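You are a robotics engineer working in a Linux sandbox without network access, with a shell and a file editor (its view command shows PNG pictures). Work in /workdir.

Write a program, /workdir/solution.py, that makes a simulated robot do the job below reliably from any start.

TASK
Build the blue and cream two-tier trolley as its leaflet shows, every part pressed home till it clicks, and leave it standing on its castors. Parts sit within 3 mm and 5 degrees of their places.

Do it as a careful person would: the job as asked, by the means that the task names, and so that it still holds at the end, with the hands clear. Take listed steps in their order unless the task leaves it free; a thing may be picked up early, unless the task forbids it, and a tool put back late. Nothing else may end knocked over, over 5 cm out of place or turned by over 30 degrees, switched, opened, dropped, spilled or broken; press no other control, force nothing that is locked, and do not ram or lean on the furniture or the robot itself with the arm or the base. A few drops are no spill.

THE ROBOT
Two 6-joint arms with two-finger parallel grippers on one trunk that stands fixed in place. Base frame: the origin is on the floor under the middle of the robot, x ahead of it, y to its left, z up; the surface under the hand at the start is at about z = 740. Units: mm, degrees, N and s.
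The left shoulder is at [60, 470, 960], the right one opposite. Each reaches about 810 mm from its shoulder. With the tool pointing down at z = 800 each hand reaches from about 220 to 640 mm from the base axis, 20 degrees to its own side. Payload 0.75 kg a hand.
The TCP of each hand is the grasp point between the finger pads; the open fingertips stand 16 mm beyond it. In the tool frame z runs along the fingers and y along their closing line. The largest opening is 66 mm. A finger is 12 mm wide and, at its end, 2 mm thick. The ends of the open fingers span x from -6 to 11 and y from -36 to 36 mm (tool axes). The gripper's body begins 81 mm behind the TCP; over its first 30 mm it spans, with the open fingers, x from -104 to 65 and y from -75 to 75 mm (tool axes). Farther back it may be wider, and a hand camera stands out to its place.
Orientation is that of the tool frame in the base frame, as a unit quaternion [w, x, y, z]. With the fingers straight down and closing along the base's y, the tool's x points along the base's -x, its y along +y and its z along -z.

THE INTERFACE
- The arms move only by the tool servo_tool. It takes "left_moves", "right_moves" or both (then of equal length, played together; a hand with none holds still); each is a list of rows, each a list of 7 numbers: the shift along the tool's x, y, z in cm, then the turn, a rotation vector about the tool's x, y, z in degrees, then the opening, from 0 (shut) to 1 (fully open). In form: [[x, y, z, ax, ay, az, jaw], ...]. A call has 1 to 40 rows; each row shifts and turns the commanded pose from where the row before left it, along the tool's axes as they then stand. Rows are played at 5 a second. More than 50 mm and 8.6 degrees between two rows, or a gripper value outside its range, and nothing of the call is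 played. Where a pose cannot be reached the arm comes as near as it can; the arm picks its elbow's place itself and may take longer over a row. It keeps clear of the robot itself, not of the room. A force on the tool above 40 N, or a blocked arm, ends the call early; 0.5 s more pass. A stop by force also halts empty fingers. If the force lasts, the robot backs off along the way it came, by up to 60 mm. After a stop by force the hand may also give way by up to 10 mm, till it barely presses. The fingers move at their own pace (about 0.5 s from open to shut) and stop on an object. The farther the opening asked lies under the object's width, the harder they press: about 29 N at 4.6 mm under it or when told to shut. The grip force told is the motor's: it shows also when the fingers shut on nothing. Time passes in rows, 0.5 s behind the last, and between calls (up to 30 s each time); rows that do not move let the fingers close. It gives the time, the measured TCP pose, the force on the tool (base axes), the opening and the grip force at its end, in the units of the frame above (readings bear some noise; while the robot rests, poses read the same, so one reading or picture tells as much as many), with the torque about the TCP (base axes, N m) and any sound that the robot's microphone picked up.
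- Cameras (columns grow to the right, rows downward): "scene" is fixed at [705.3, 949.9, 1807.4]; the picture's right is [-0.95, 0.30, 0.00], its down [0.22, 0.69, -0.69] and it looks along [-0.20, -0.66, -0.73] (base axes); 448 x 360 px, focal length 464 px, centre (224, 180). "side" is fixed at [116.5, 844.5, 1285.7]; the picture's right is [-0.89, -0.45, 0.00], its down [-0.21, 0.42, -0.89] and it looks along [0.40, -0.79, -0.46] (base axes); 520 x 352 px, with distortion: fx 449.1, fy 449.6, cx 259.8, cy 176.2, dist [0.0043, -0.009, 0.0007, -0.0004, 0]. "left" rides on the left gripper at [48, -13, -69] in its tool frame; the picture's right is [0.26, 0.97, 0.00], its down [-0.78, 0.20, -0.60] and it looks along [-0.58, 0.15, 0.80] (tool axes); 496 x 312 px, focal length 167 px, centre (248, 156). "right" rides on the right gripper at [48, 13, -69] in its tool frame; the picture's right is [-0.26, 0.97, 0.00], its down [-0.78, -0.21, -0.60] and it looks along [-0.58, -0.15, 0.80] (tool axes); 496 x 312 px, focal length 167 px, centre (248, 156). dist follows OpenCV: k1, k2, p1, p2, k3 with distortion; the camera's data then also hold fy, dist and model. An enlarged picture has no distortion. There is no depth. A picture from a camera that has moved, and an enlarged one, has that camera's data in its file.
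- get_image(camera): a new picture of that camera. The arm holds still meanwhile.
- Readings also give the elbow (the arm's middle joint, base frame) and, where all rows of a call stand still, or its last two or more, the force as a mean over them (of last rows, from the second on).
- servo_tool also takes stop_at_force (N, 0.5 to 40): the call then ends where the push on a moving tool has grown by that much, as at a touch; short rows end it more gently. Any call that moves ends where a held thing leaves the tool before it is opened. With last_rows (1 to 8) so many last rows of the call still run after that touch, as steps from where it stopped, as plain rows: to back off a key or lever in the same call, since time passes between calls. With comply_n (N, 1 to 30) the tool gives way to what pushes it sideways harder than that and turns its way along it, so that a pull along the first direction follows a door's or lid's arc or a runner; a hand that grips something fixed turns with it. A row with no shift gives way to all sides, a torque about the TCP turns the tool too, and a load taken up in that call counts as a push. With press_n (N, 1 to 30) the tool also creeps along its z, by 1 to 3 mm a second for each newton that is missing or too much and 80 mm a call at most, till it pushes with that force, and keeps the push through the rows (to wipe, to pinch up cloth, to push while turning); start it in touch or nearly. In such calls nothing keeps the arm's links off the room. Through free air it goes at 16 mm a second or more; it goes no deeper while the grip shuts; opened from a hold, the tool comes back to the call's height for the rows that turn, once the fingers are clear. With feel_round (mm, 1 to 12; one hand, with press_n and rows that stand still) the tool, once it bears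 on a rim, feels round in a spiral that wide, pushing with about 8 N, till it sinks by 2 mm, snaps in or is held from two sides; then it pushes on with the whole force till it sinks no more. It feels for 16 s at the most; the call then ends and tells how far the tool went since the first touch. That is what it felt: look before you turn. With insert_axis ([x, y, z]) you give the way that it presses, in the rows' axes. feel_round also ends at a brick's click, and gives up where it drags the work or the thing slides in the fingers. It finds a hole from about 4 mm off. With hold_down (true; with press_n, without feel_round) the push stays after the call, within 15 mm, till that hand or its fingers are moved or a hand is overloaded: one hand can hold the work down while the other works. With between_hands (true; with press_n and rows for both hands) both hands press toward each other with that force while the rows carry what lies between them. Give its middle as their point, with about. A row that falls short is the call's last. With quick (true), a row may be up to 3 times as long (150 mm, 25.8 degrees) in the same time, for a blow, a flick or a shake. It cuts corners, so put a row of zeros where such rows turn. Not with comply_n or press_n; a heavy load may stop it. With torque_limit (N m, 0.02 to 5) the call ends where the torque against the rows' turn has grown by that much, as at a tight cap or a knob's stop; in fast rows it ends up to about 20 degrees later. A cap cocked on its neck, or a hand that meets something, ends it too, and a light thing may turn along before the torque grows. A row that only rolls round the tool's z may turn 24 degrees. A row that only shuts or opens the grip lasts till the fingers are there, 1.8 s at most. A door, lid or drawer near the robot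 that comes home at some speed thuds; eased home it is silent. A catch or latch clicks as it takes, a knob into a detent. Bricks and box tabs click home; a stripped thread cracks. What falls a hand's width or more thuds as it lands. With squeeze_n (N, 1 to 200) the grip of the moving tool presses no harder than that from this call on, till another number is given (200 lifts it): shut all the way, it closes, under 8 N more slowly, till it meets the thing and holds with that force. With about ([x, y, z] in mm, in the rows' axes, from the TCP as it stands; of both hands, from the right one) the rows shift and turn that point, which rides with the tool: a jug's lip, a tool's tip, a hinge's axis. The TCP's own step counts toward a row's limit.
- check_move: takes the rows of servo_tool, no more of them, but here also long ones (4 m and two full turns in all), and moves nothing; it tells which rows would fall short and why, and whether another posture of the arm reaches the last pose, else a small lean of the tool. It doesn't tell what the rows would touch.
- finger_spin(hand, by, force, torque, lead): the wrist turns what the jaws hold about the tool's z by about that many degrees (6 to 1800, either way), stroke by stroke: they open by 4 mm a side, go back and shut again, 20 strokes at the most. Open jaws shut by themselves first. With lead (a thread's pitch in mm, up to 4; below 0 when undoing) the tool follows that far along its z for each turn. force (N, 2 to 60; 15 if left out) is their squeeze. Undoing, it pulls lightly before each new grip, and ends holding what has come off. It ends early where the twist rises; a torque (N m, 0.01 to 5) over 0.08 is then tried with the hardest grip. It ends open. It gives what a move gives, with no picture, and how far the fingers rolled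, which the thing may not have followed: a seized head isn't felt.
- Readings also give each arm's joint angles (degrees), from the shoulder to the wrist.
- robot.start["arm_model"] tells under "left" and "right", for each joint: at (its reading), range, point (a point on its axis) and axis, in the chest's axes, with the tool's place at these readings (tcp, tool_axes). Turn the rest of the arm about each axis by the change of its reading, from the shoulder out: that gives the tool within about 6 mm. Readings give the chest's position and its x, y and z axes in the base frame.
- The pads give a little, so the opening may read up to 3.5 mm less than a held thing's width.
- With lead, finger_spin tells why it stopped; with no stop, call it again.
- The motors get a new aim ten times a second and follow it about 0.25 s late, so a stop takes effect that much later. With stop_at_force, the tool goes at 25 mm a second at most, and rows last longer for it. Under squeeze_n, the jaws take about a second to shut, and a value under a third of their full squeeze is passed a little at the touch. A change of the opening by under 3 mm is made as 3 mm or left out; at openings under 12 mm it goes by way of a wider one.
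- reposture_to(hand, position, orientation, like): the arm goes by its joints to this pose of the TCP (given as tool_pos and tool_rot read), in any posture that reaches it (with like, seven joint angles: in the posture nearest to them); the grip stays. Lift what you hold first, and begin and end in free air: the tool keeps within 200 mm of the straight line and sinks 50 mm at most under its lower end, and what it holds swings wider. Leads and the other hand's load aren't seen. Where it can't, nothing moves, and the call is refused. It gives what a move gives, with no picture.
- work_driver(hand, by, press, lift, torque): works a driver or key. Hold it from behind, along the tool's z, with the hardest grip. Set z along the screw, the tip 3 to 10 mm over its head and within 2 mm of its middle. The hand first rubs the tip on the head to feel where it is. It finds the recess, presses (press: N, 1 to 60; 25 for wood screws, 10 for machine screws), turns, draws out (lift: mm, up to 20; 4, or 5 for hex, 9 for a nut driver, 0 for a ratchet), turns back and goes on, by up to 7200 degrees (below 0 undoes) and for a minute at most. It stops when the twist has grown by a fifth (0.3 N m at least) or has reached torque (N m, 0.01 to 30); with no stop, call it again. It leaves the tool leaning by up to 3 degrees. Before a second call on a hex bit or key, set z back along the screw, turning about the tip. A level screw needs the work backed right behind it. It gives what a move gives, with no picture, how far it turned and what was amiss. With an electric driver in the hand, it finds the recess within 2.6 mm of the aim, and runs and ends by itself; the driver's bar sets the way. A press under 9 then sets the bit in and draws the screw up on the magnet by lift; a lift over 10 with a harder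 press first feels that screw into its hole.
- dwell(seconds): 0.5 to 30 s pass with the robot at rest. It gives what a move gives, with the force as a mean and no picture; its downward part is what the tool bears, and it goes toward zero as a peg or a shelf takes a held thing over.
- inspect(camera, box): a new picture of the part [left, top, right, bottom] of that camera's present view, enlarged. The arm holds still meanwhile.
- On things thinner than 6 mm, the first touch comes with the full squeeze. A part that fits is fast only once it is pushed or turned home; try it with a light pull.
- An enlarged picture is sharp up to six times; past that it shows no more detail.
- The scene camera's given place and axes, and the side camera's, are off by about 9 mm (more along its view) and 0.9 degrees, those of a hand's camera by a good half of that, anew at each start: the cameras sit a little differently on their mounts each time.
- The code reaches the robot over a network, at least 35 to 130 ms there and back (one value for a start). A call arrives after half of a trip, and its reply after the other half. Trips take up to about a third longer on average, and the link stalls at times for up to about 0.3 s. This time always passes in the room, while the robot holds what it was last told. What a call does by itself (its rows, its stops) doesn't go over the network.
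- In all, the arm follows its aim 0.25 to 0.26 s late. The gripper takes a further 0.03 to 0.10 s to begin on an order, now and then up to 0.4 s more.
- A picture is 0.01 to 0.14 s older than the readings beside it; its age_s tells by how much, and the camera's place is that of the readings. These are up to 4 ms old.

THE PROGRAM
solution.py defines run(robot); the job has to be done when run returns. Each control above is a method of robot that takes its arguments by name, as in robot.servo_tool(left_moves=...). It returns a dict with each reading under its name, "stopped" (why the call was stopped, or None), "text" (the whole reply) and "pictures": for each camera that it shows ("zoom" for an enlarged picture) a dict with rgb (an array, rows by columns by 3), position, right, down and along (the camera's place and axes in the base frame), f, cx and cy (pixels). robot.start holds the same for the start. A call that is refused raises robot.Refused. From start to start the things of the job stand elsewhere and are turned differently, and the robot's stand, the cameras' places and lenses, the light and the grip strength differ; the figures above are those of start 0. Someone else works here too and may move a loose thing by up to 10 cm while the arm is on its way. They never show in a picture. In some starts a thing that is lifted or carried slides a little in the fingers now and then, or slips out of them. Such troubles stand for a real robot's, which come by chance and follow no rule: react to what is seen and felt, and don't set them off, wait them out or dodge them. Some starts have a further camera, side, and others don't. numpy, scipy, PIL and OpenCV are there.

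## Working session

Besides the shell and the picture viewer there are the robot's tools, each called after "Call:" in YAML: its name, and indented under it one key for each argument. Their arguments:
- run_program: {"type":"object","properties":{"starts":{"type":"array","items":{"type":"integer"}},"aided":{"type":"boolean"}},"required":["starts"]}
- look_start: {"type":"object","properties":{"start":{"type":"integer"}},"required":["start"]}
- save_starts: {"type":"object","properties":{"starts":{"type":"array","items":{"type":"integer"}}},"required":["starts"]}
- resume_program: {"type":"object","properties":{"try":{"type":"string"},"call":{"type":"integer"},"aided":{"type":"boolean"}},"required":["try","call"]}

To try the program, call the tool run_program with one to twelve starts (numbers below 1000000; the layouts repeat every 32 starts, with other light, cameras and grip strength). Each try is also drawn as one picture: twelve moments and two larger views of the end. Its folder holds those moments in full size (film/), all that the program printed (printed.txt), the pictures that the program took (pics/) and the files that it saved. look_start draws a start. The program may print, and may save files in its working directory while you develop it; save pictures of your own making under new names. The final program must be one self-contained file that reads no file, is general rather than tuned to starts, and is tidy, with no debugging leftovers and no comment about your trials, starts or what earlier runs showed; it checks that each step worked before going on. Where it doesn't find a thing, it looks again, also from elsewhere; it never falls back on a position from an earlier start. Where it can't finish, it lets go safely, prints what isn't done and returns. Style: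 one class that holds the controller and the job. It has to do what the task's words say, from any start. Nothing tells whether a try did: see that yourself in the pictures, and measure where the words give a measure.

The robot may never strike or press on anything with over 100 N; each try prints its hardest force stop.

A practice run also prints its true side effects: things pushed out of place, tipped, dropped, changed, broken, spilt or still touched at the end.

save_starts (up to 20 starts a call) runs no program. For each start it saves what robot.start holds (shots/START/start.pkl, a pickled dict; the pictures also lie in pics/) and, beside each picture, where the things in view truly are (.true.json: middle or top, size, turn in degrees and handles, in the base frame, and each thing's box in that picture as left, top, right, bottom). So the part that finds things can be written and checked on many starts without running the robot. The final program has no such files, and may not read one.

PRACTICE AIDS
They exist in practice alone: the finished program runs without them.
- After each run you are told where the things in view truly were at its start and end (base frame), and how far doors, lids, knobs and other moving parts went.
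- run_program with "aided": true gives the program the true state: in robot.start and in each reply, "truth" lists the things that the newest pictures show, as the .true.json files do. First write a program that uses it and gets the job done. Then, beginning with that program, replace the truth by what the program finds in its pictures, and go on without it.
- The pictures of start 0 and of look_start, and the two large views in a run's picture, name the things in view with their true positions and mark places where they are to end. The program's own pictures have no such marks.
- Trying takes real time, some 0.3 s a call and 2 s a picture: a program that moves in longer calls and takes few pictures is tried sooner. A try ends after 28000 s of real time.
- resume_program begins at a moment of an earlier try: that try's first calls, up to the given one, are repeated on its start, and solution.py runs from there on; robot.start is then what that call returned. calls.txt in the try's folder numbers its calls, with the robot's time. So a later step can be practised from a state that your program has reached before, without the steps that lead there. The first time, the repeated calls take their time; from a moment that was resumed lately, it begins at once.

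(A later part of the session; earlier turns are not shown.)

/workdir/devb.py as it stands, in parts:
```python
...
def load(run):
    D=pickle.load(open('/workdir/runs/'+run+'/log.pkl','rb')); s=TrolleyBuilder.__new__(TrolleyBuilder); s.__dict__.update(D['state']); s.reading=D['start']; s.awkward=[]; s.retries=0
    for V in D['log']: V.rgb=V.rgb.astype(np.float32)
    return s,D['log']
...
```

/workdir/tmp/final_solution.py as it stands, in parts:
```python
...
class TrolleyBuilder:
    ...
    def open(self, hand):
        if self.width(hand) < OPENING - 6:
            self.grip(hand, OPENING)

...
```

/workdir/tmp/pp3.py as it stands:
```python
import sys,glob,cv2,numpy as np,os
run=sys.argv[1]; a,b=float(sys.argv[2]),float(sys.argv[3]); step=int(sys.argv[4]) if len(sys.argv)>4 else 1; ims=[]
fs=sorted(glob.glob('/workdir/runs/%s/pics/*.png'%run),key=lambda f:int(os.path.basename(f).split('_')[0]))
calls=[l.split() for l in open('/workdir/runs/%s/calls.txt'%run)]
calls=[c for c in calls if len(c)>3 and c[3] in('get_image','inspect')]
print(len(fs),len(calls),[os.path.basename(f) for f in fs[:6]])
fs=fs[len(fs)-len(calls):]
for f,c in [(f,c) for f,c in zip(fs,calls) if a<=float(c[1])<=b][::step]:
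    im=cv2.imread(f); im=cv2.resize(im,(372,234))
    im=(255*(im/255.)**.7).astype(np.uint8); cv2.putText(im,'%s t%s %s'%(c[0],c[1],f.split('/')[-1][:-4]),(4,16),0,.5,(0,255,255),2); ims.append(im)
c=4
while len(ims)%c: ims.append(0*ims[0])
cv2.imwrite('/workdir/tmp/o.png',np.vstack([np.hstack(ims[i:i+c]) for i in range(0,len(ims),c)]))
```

View /workdir/tmp/o.png

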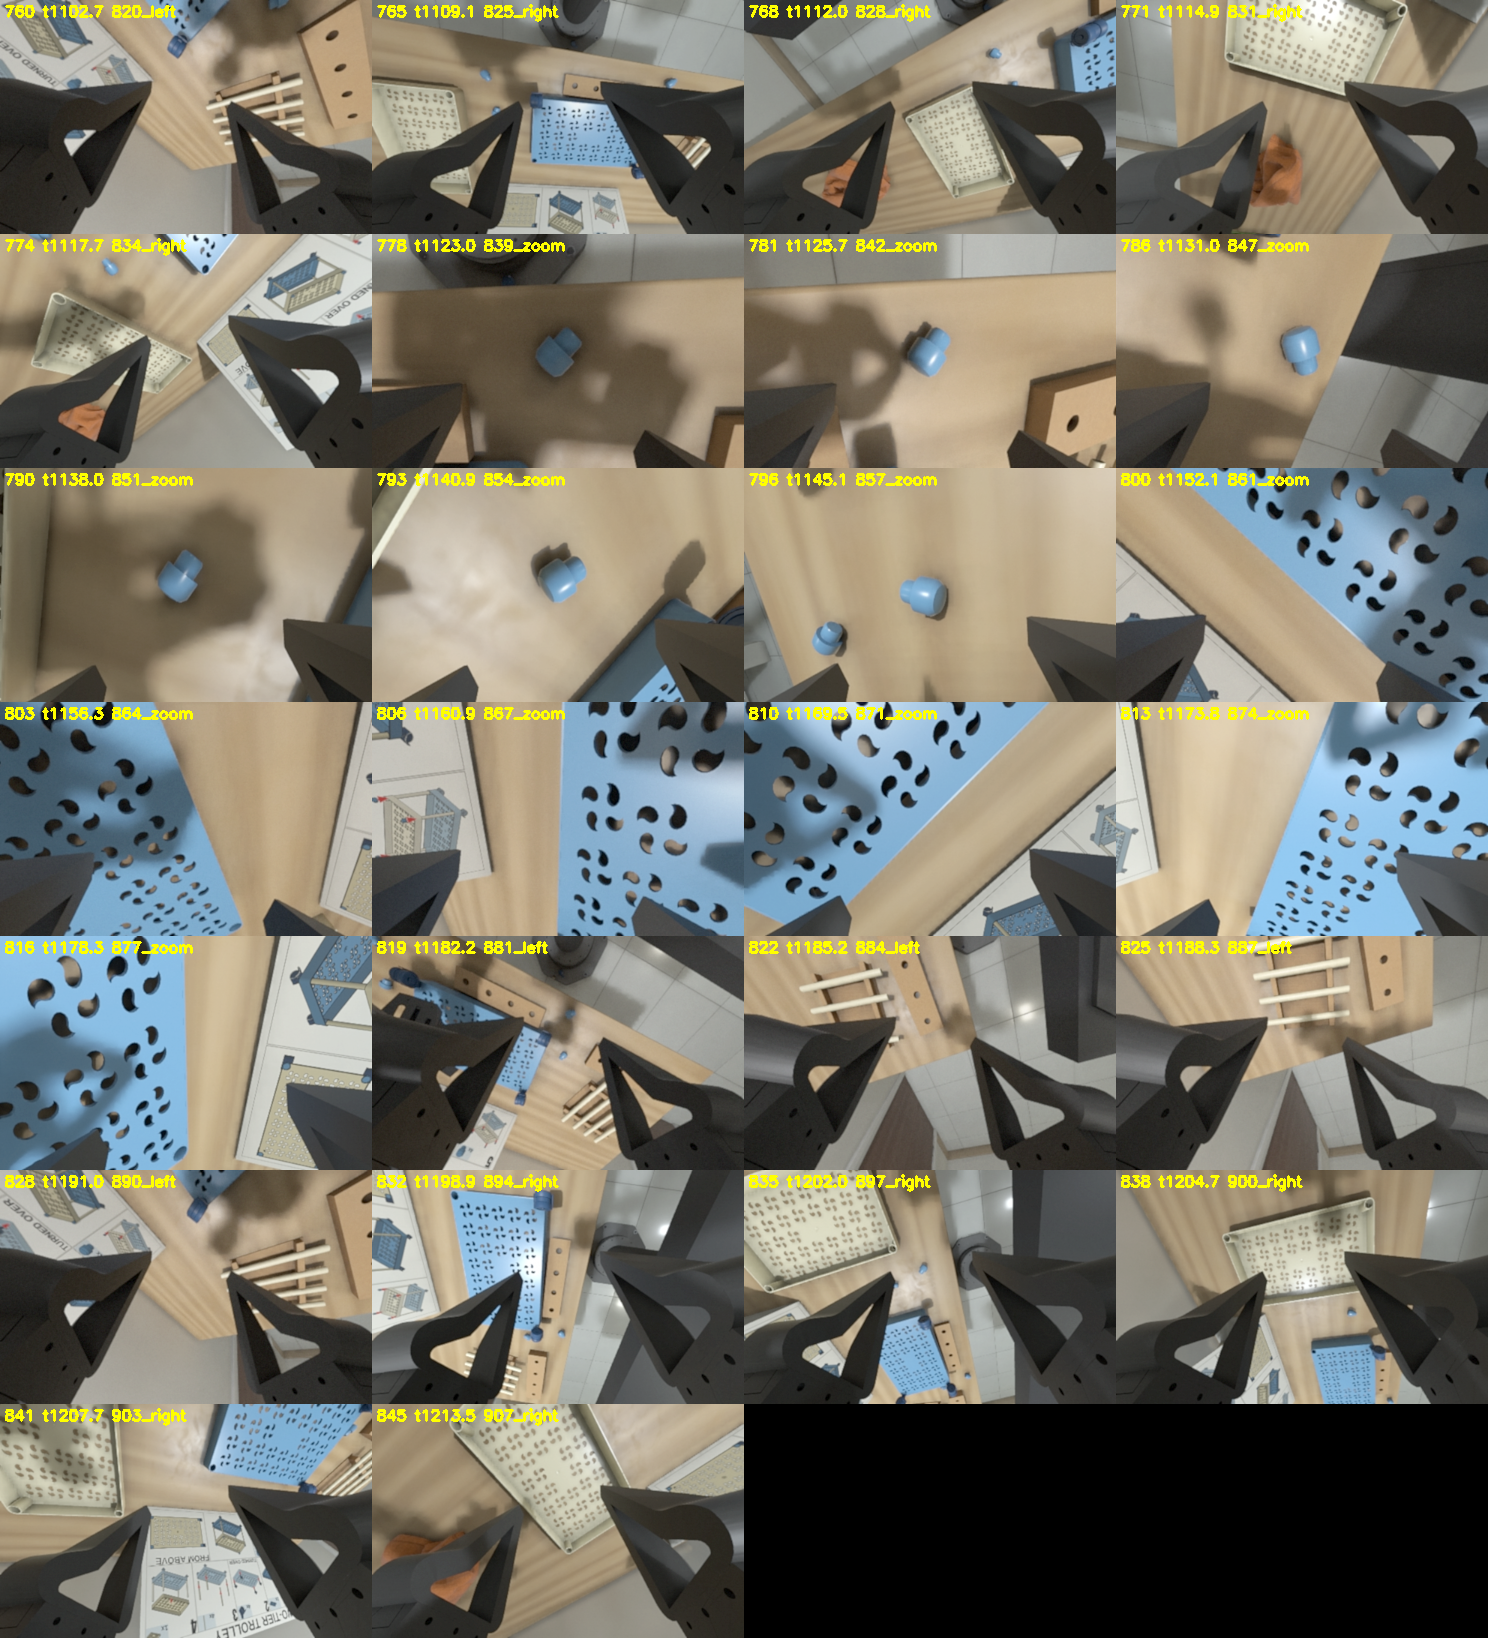

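```bash
cd /workdir && awk '$2>95 && $2<760' runs/077_start212/calls.txt | awk '{k=substr($4,1,1); if(k=="d")next; if (NR%20==0) printf " [%d]",$2; printf "%s", k}' | fold -w 220; echo; python3 - <<'E'
import cv2,numpy as np,glob
fs=sorted(glob.glob('/workdir/runs/077_start212/film/*.png'))
ims=[cv2.imread(fs[i]) for i in (0,3,4,11)]; print(ims[0].shape)
ims=[cv2.resize(i,None,fx=1.7,fy=1.7,interpolation=cv2.INTER_CUBIC) for i in ims]
cv2.imwrite('/workdir/tmp/o.png',np.vstack([np.hstack(ims[:2]),np.hstack(ims[2:])]))
E
```

```text
rgrrgrgrgrrgrrgrgrgrrgrrgrgr [151]riririririrris [179]rissssssssrrssssri [210]rirrisrissssssrsr [240]sssssssssssrrrgririrssssrsssrssrrirririsrissssssssrrr [329]srssssssrrrgrrirr [362]irsssssssrssrssrrgr [398]rgrsrgrgrgrg
rsrgrgrgrgrririr [449]isrissssssssrsssssr [482]ririririririsrissssssssrsssssssr [541]grririrririrsrsr [574]ssssssssssssssssrrg [607]ririrrrisrisssss [633]ssssrssssriririr [665]iririsrissssssssr [694]rrsssssrriririsr [722
]issssssssrrrsssssssr [755]rir
(400, 640, 3)
```

View /workdir/tmp/o.png

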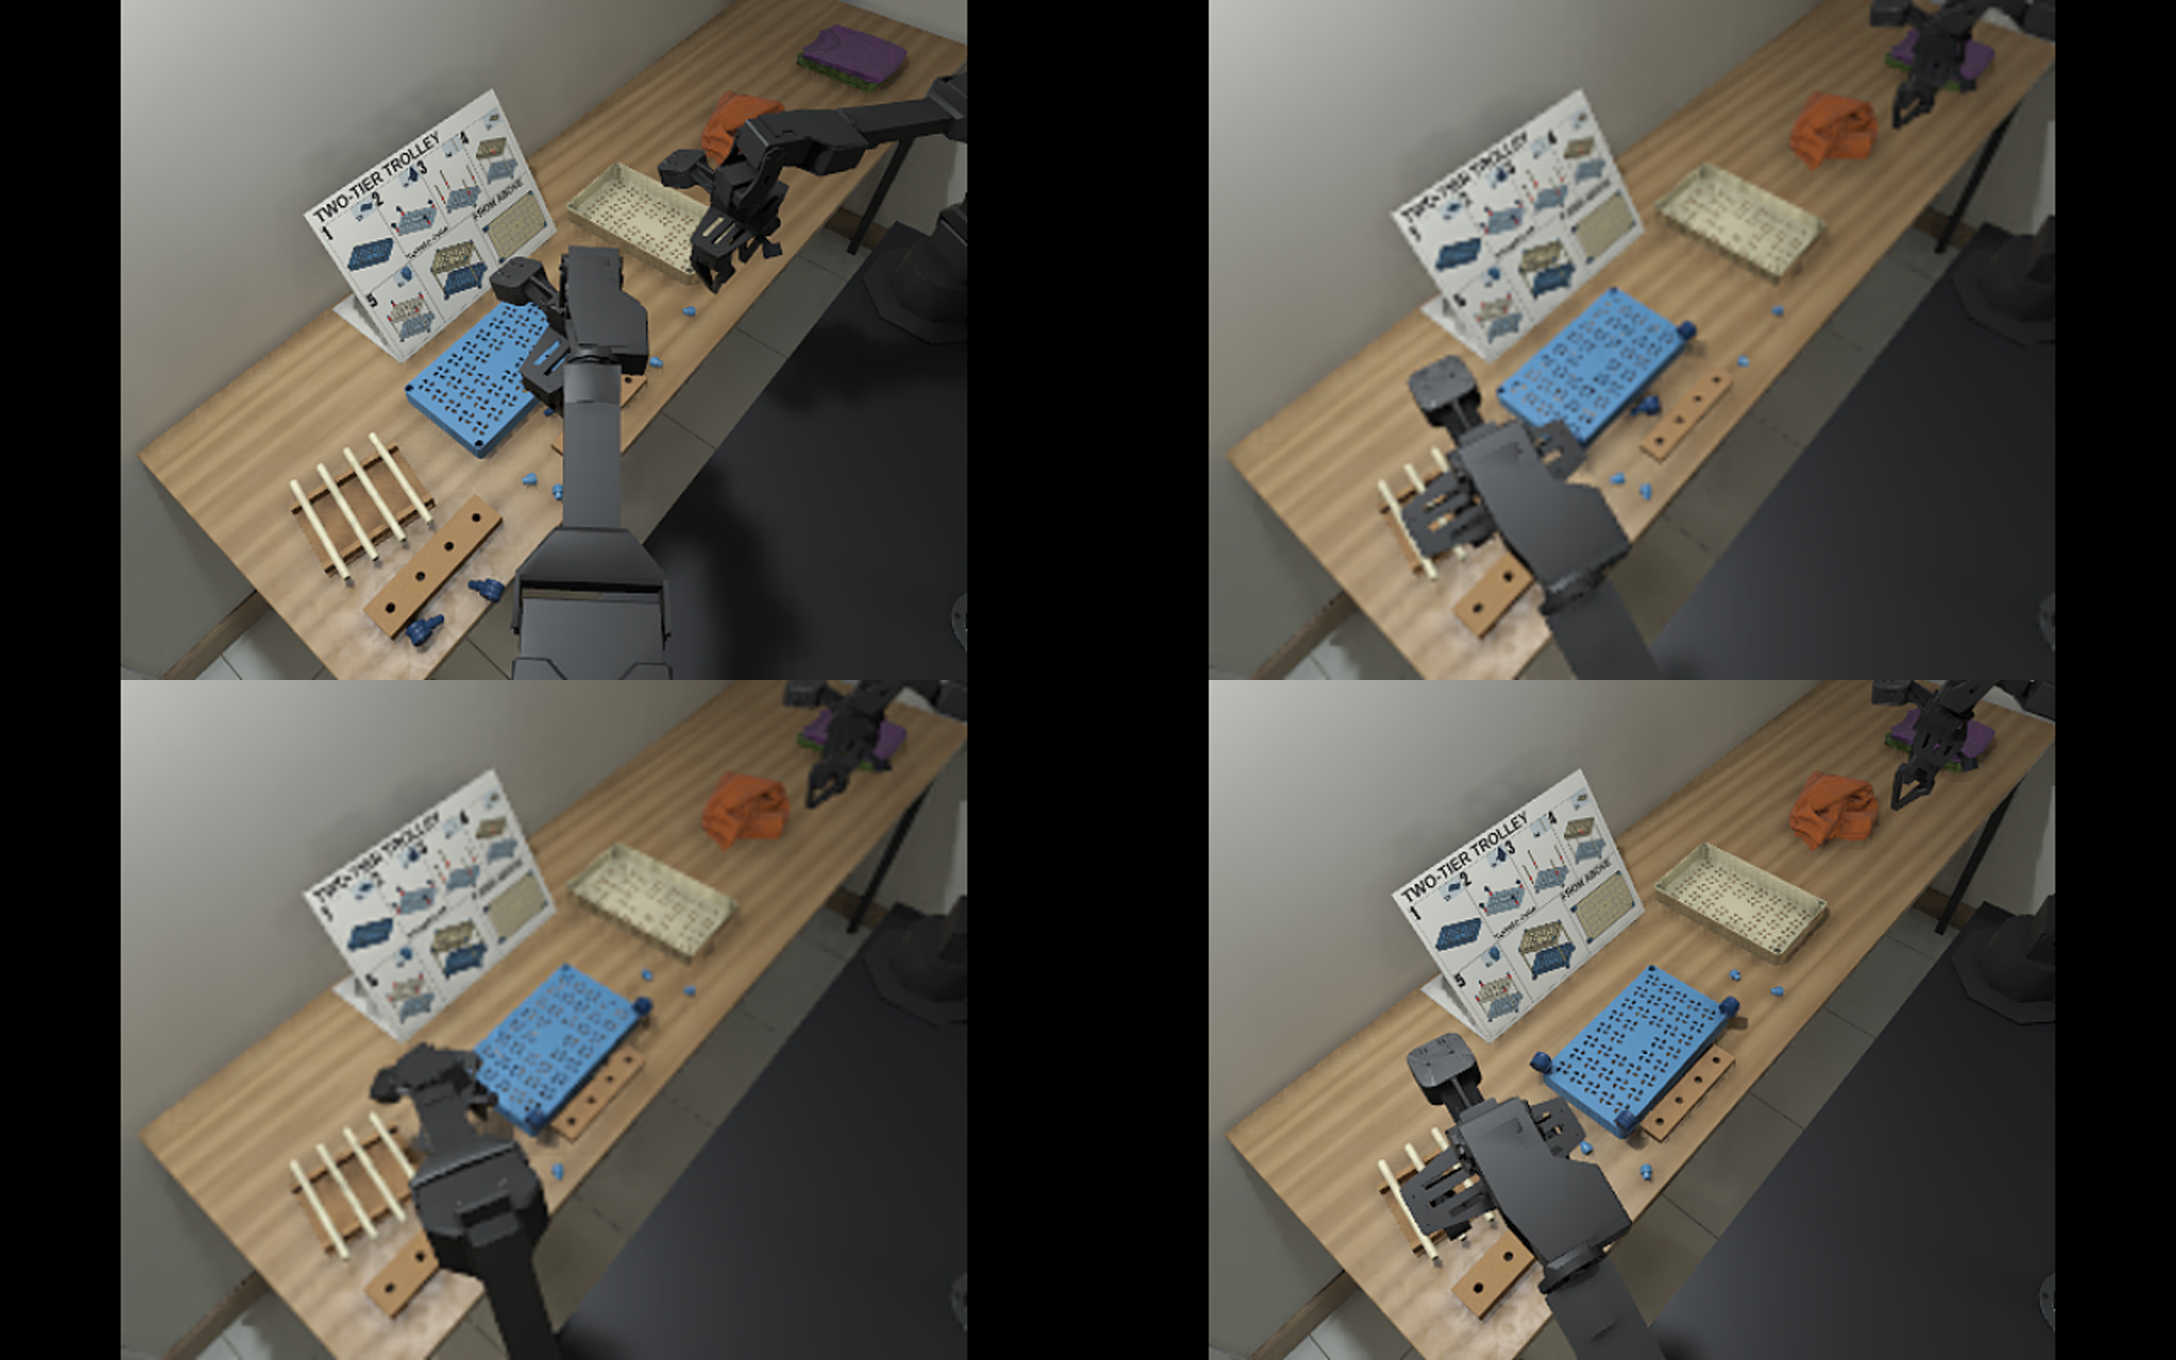

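```bash
cd /workdir && python3 tmp/pp3.py 077_start212 705 850; python3 - <<'E'
import json
for n in ('581','584','585','578'):
    import glob
    for f in glob.glob('/workdir/runs/077_start212/pics/%s_*.json'%n): print(f, json.load(open(f))['position'])
E
```

```text
853 849 ['000_scene.png', '000_left.png', '000_right.png', '000_side.png', '003_left.png', '008_left.png']
/workdir/runs/077_start212/pics/581_zoom.json [563.8, -261.6, 892.6]
```

View /workdir/tmp/o.png

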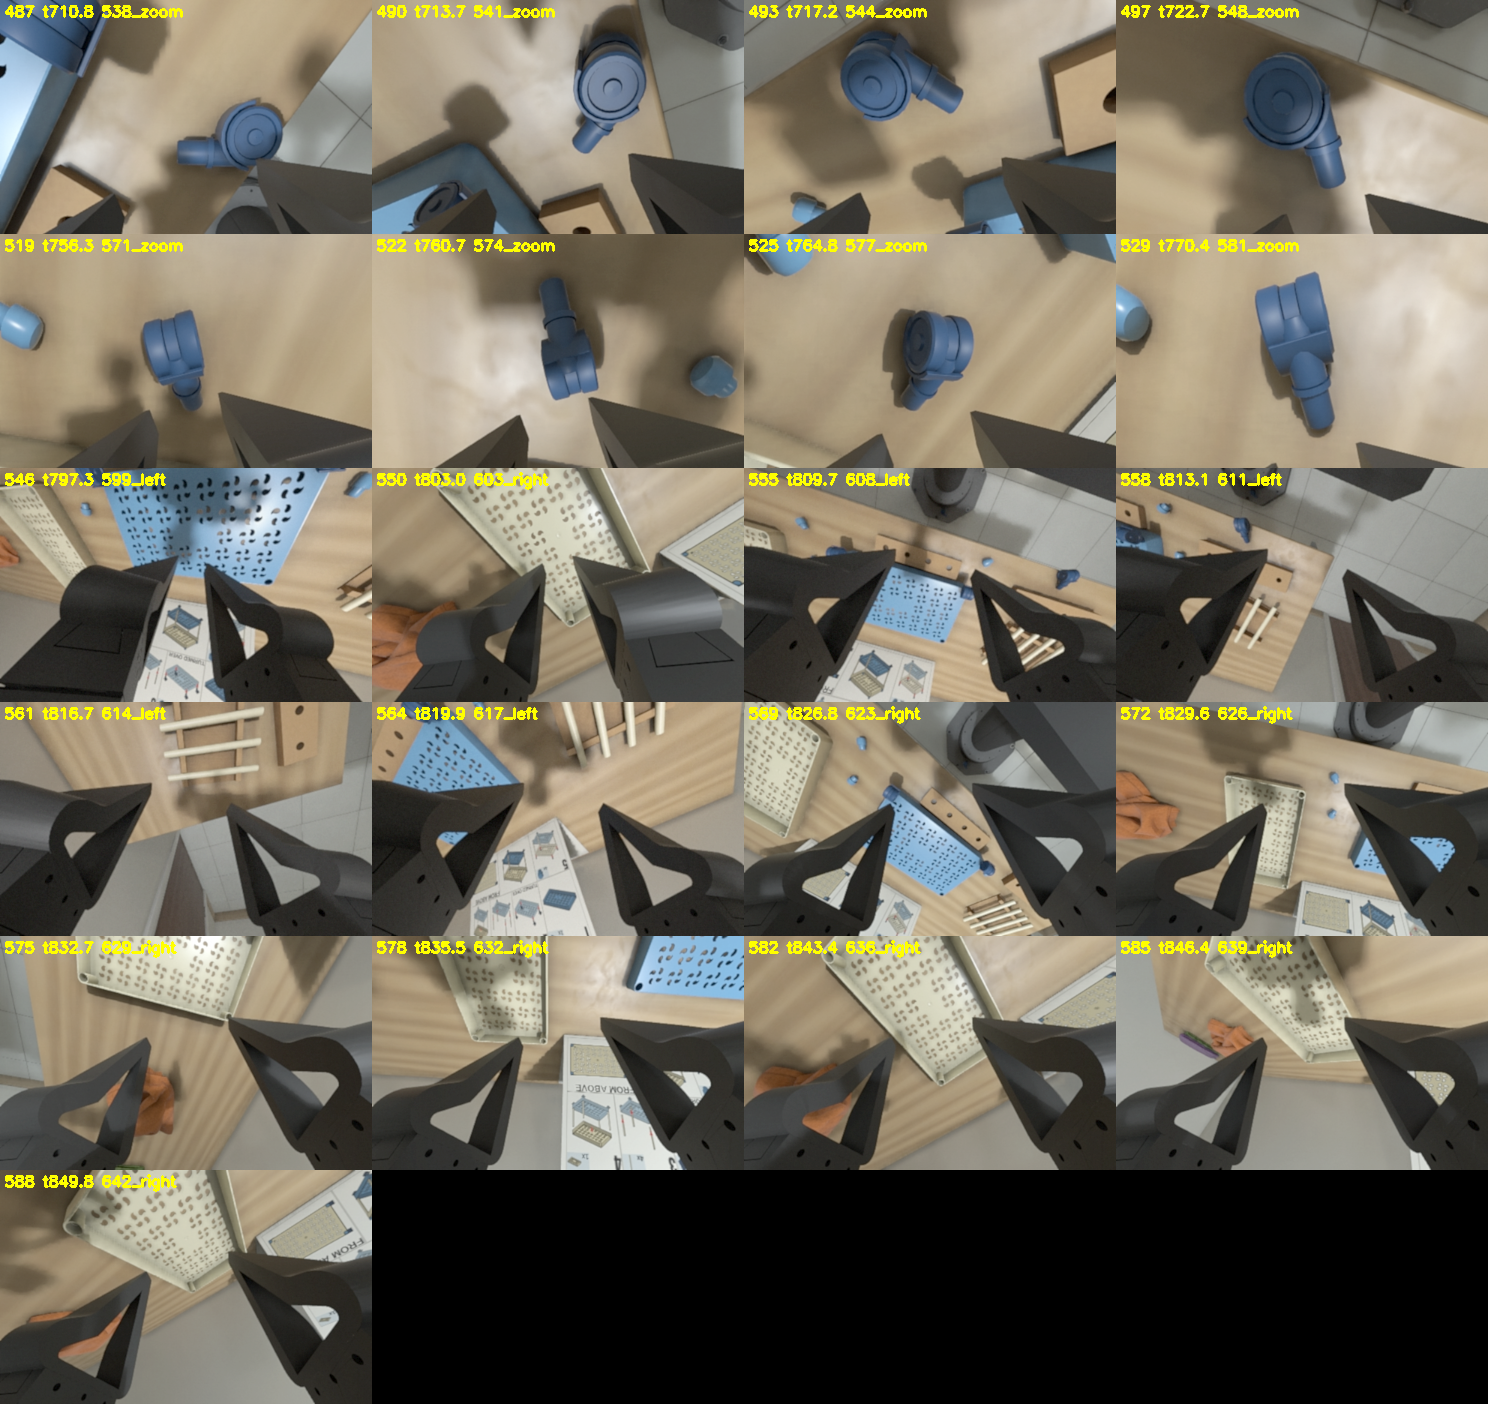

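```bash
cd /workdir && python3 - <<'E'
import cv2,numpy as np,json
P='/workdir/runs/077_start212/pics/'
ims=[]
for n,box in (('839_zoom',(40,0,260,110)),('608_left',(200,0,340,70)),('623_right',(230,10,370,80)),('894_right',(260,60,400,130))):
    im=cv2.imread(P+n+'.png'); print(n,im.shape,json.load(open(P+n+'.json'))['position'])
    im=im[box[1]:box[3],box[0]:box[2]]; im=cv2.resize(im,(640,320),interpolation=cv2.INTER_CUBIC); ims.append((255*(im/255.)**.55).astype(np.uint8))
cv2.imwrite('/workdir/tmp/o.png',np.vstack([np.hstack(ims[:2]),np.hstack(ims[2:])]))
E
```

```text
839_zoom (312, 496, 3) [335.9, 182.7, 906.9]
608_left (312, 496, 3) [311.4, 61.1, 1037.1]
623_right (312, 496, 3) [304.8, -96.8, 1035.8]
894_right (312, 496, 3) [356.9, -84.9, 1031.7]
```

View /workdir/tmp/o.png

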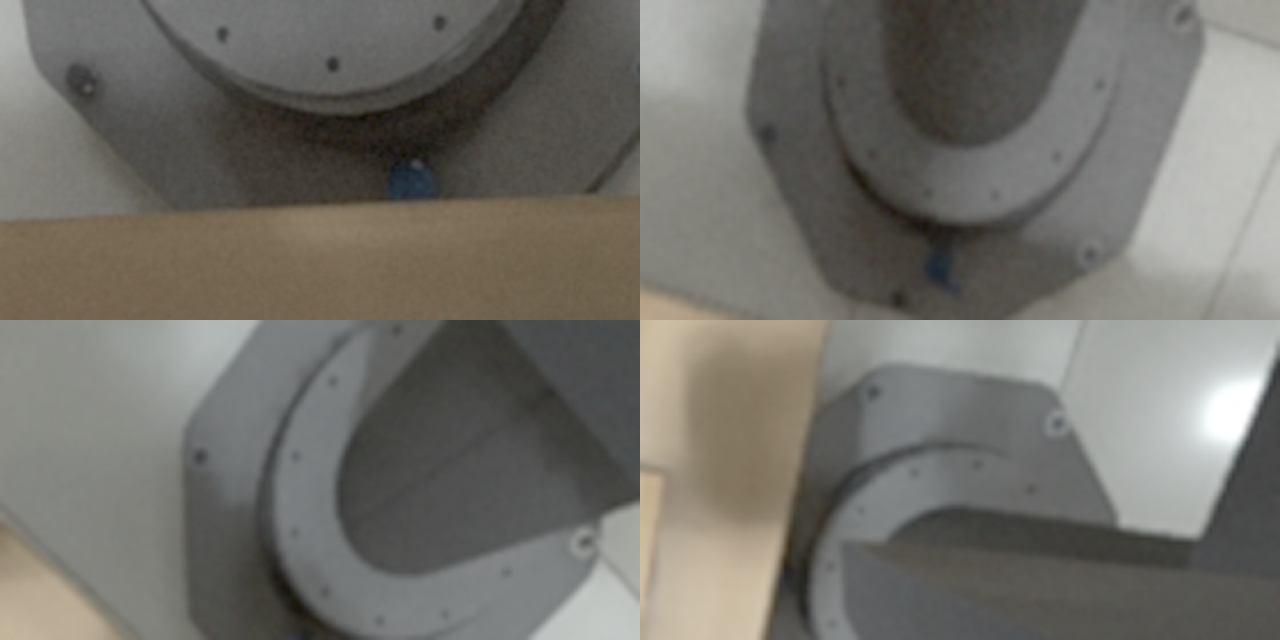

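```bash
cd /workdir && awk '$2>1750 && $2<2350' runs/077_start211/calls.txt | awk '{k=substr($4,1,1); if(k=="d")next; if (NR%15==0) printf " [%d]",$2; printf "%s", k}' | fold -w 220; echo;  awk '$2>95 && $2<1750' runs/077_start211/calls.txt | awk '{k=substr($4,1,1); if(k=="d")next; if (NR%30==0) printf " [%d]",$2; printf "%s", k}' | fold -w 220
```

```text
sssssrgrssrg [1772]rsrssssrssssssr [1796]rsrrsrrgrrriririsrrisssss [1832]sssrrrssssrriririsrissssss [1873]ssrrrgririrs [1895]ssssssrsrssrgr [1918]riririsriss [1937]srrrrgririrs [1957]ssssssrsrssrrg [1980]rriririsris [199
6]ssssrrrgriri [2017]rsssrsrssrrgsrgrgrgrgrsrrgrrrgrgrgrrgrgrgrgrrg [2089]rrrgrgrrgrr [2104]grgrgrgrgr [2122]grgrrrgrgrr [2139]grrgrrgrgrg [2160]rgrgrgrgrrrgrrgrgrgrr [2191]grgrgssrrgrrgrgrgrgrrg [2228]rrrgrgrrgrr [2246]
grgrgrririririrririri [2285]rirgrsrssssss [2306]sssssrgrrgrg [2336]rgrgrsrgr
grgrgrrgrrgrgrgrgrrg [128]rgrrirrirrirriririsris [174]sssssssrsrssssssssssssrrrgri [219]rrirsssssssrssrssriririsrrissssrsrssssssssrrrgririrs [311]ssrsrssrgrrgrsrgrgrgrgrs [350]rgrgrgrgrriririsrisssr [389]rrssssrriririrsr
issssrrsss [437]srriririrriririsrisssss [484]sssrrssssrriririsrissssrrs [534]sssssrgrririrririrsrsrsss [581]ssssssssssrrgriririsrisss [626]sssssssrrgrrgrsrgrgrgrgr [666]srgrgrgrgrrgrgrgrgrgrgrgrrgrrgrgrgrgrrgrgrgrgrririr
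iririririri [777]riririririririrgrrir [815]irririrsrsrsssssssssrrgriririririrrisrrisssssssssr [904]srssssssssssrrrgririrssssss [953]rssrssriririsrrissssssssrs [994]rsssssrrrgririrsssssssrssrs [1042]srgrrgrsrgrgrgrgrsrgrg
 [1075]rgrgrriririrgrririrri [1115]rirsrsrssssssssssssssssrrgr [1162]iririrgrririrririrsrsrs [1205]sssssssssssssssrrssssssssssrrr [1258]sssssssssssrrgrgrsrgrgrgs [1302]risssrrrrsrsssssssssssrrrgr [1351]gririrsssssssrsrss
rrrgrsrg [1393]rgrgsrisssrrrsrsssssrrrrrr [1441]gririrrrgrgririrssssrsrrgrgririrsssssssrssrssrrrg [1531]rsrgrgrgsrissssssssrrrgr [1570]grirrirrrsssssssrssrssrrgrs [1614]rgrgrgsrisssssssrrrrrgrg [1651]ririrrrgrgrirrirrsss
ssss [1691]rssrssrrgrrgsrgssssssssrrg [1734]rrrrrgrss
```

```bash
cd /workdir && python3 tmp/pp3.py 077_start211 1802 1875
```

```text
745 741 ['000_scene.png', '000_left.png', '000_right.png', '000_side.png', '003_left.png', '008_left.png']
```

View /workdir/tmp/o.png

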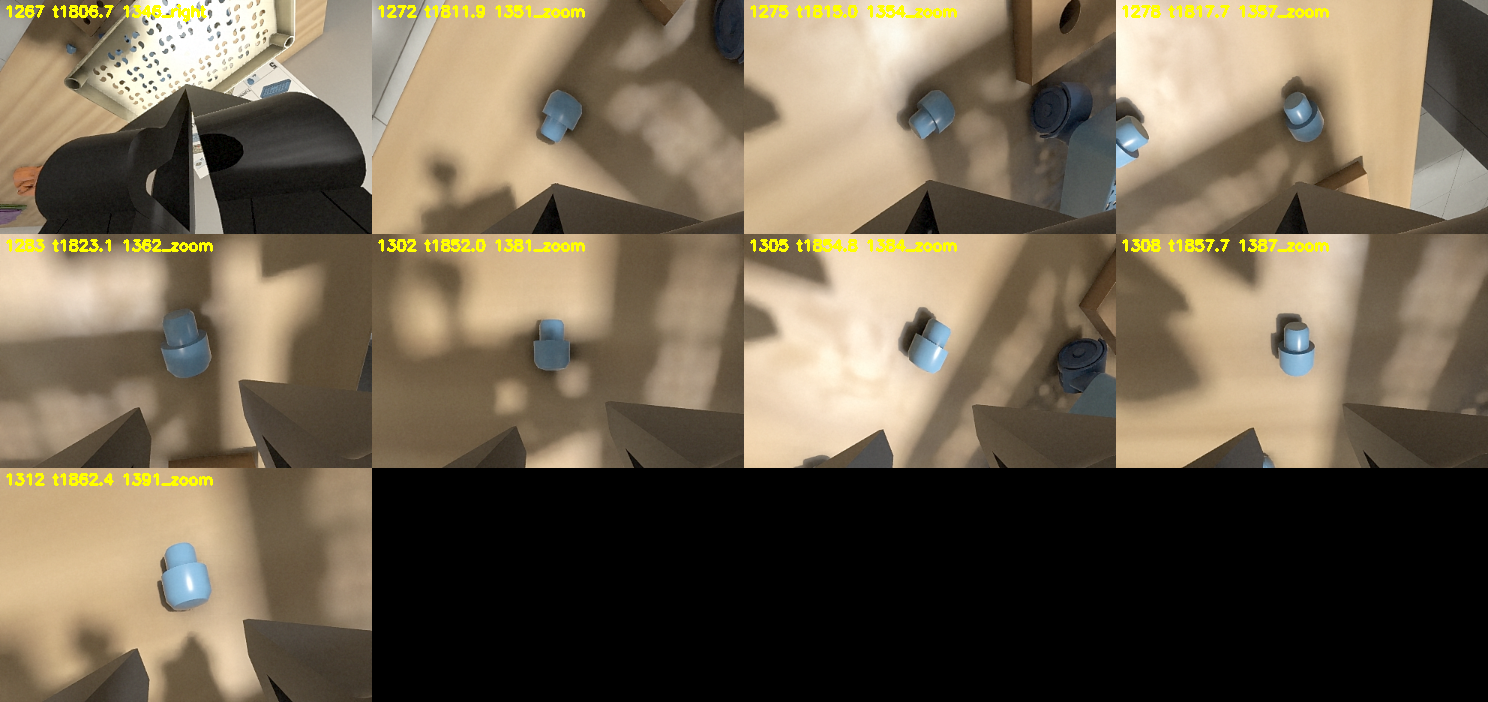

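```bash
cd /workdir && python3 tmp/pp3.py 077_start211 600 682; awk '$2>618 && $2<645' runs/077_start211/calls.txt | awk '{printf "%s:%s:%s ", $1,$2,substr($4,1,3)}'
```

```text
745 741 ['000_scene.png', '000_left.png', '000_right.png', '000_side.png', '003_left.png', '008_left.png']
434:618.4:rep 435:619.5:dwe 436:619.6:ins 437:622.8:ser 438:624.0:ser 439:625.2:ser 440:626.4:ser 441:627.6:ser 442:628.8:ser 443:630.2:ser 444:631.4:ser 445:632.6:ser 446:635.2:ser 447:637.5:rep 448:639.9:rep 449:641.0:dwe 450:641.0:get 451:643.4:rep 
```

View /workdir/tmp/o.png

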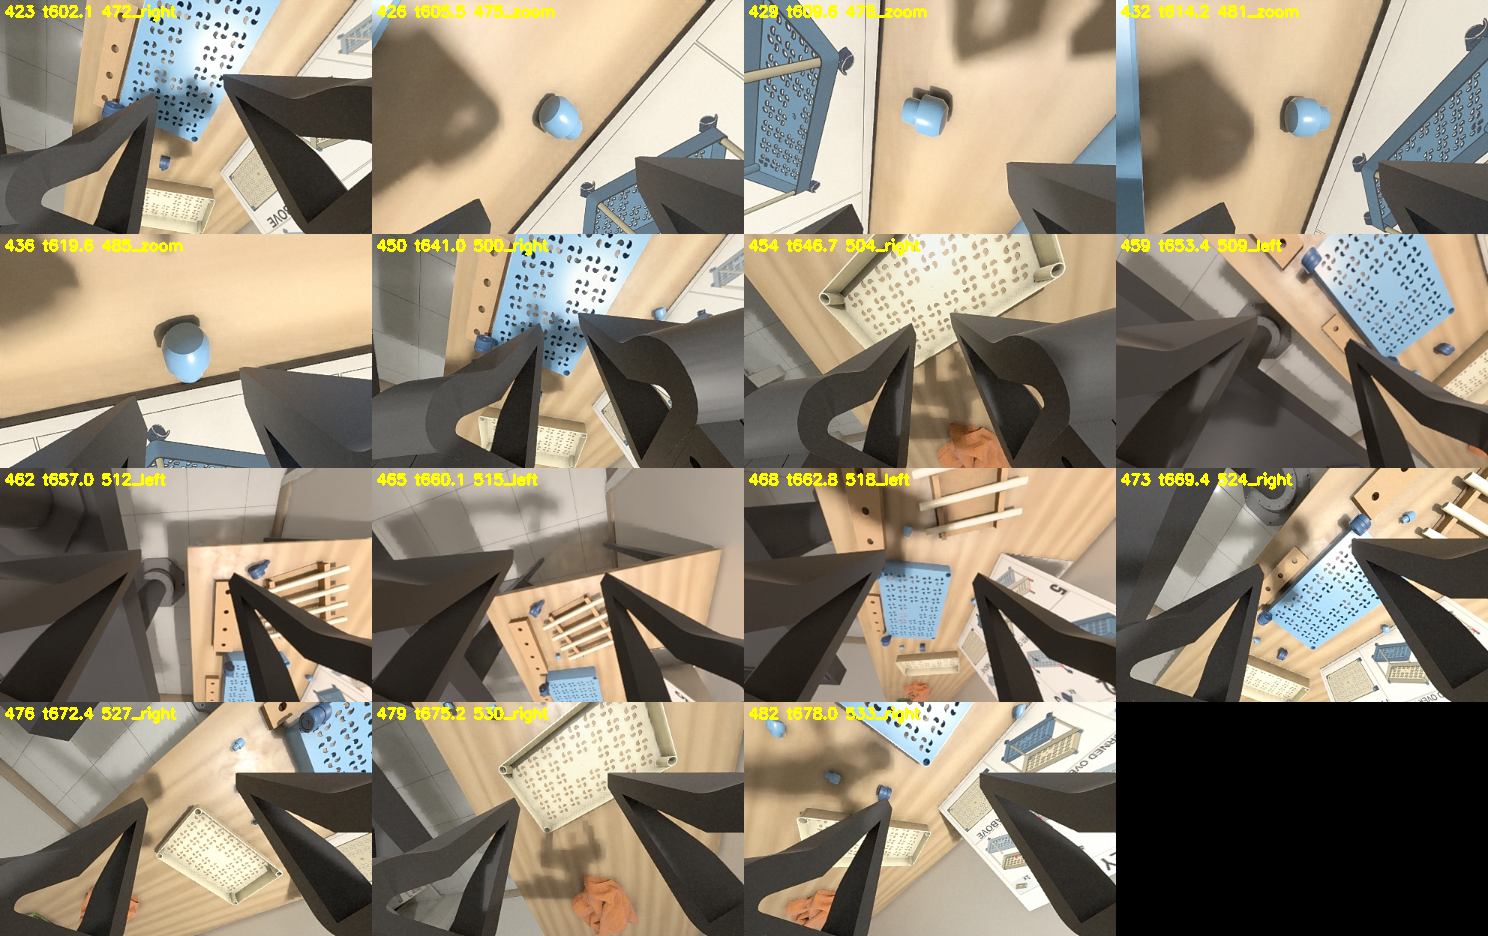

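```bash
cd /workdir && python3 tmp/pp3.py 077_start211 730 835
```

```text
745 741 ['000_scene.png', '000_left.png', '000_right.png', '000_side.png', '003_left.png', '008_left.png']
```

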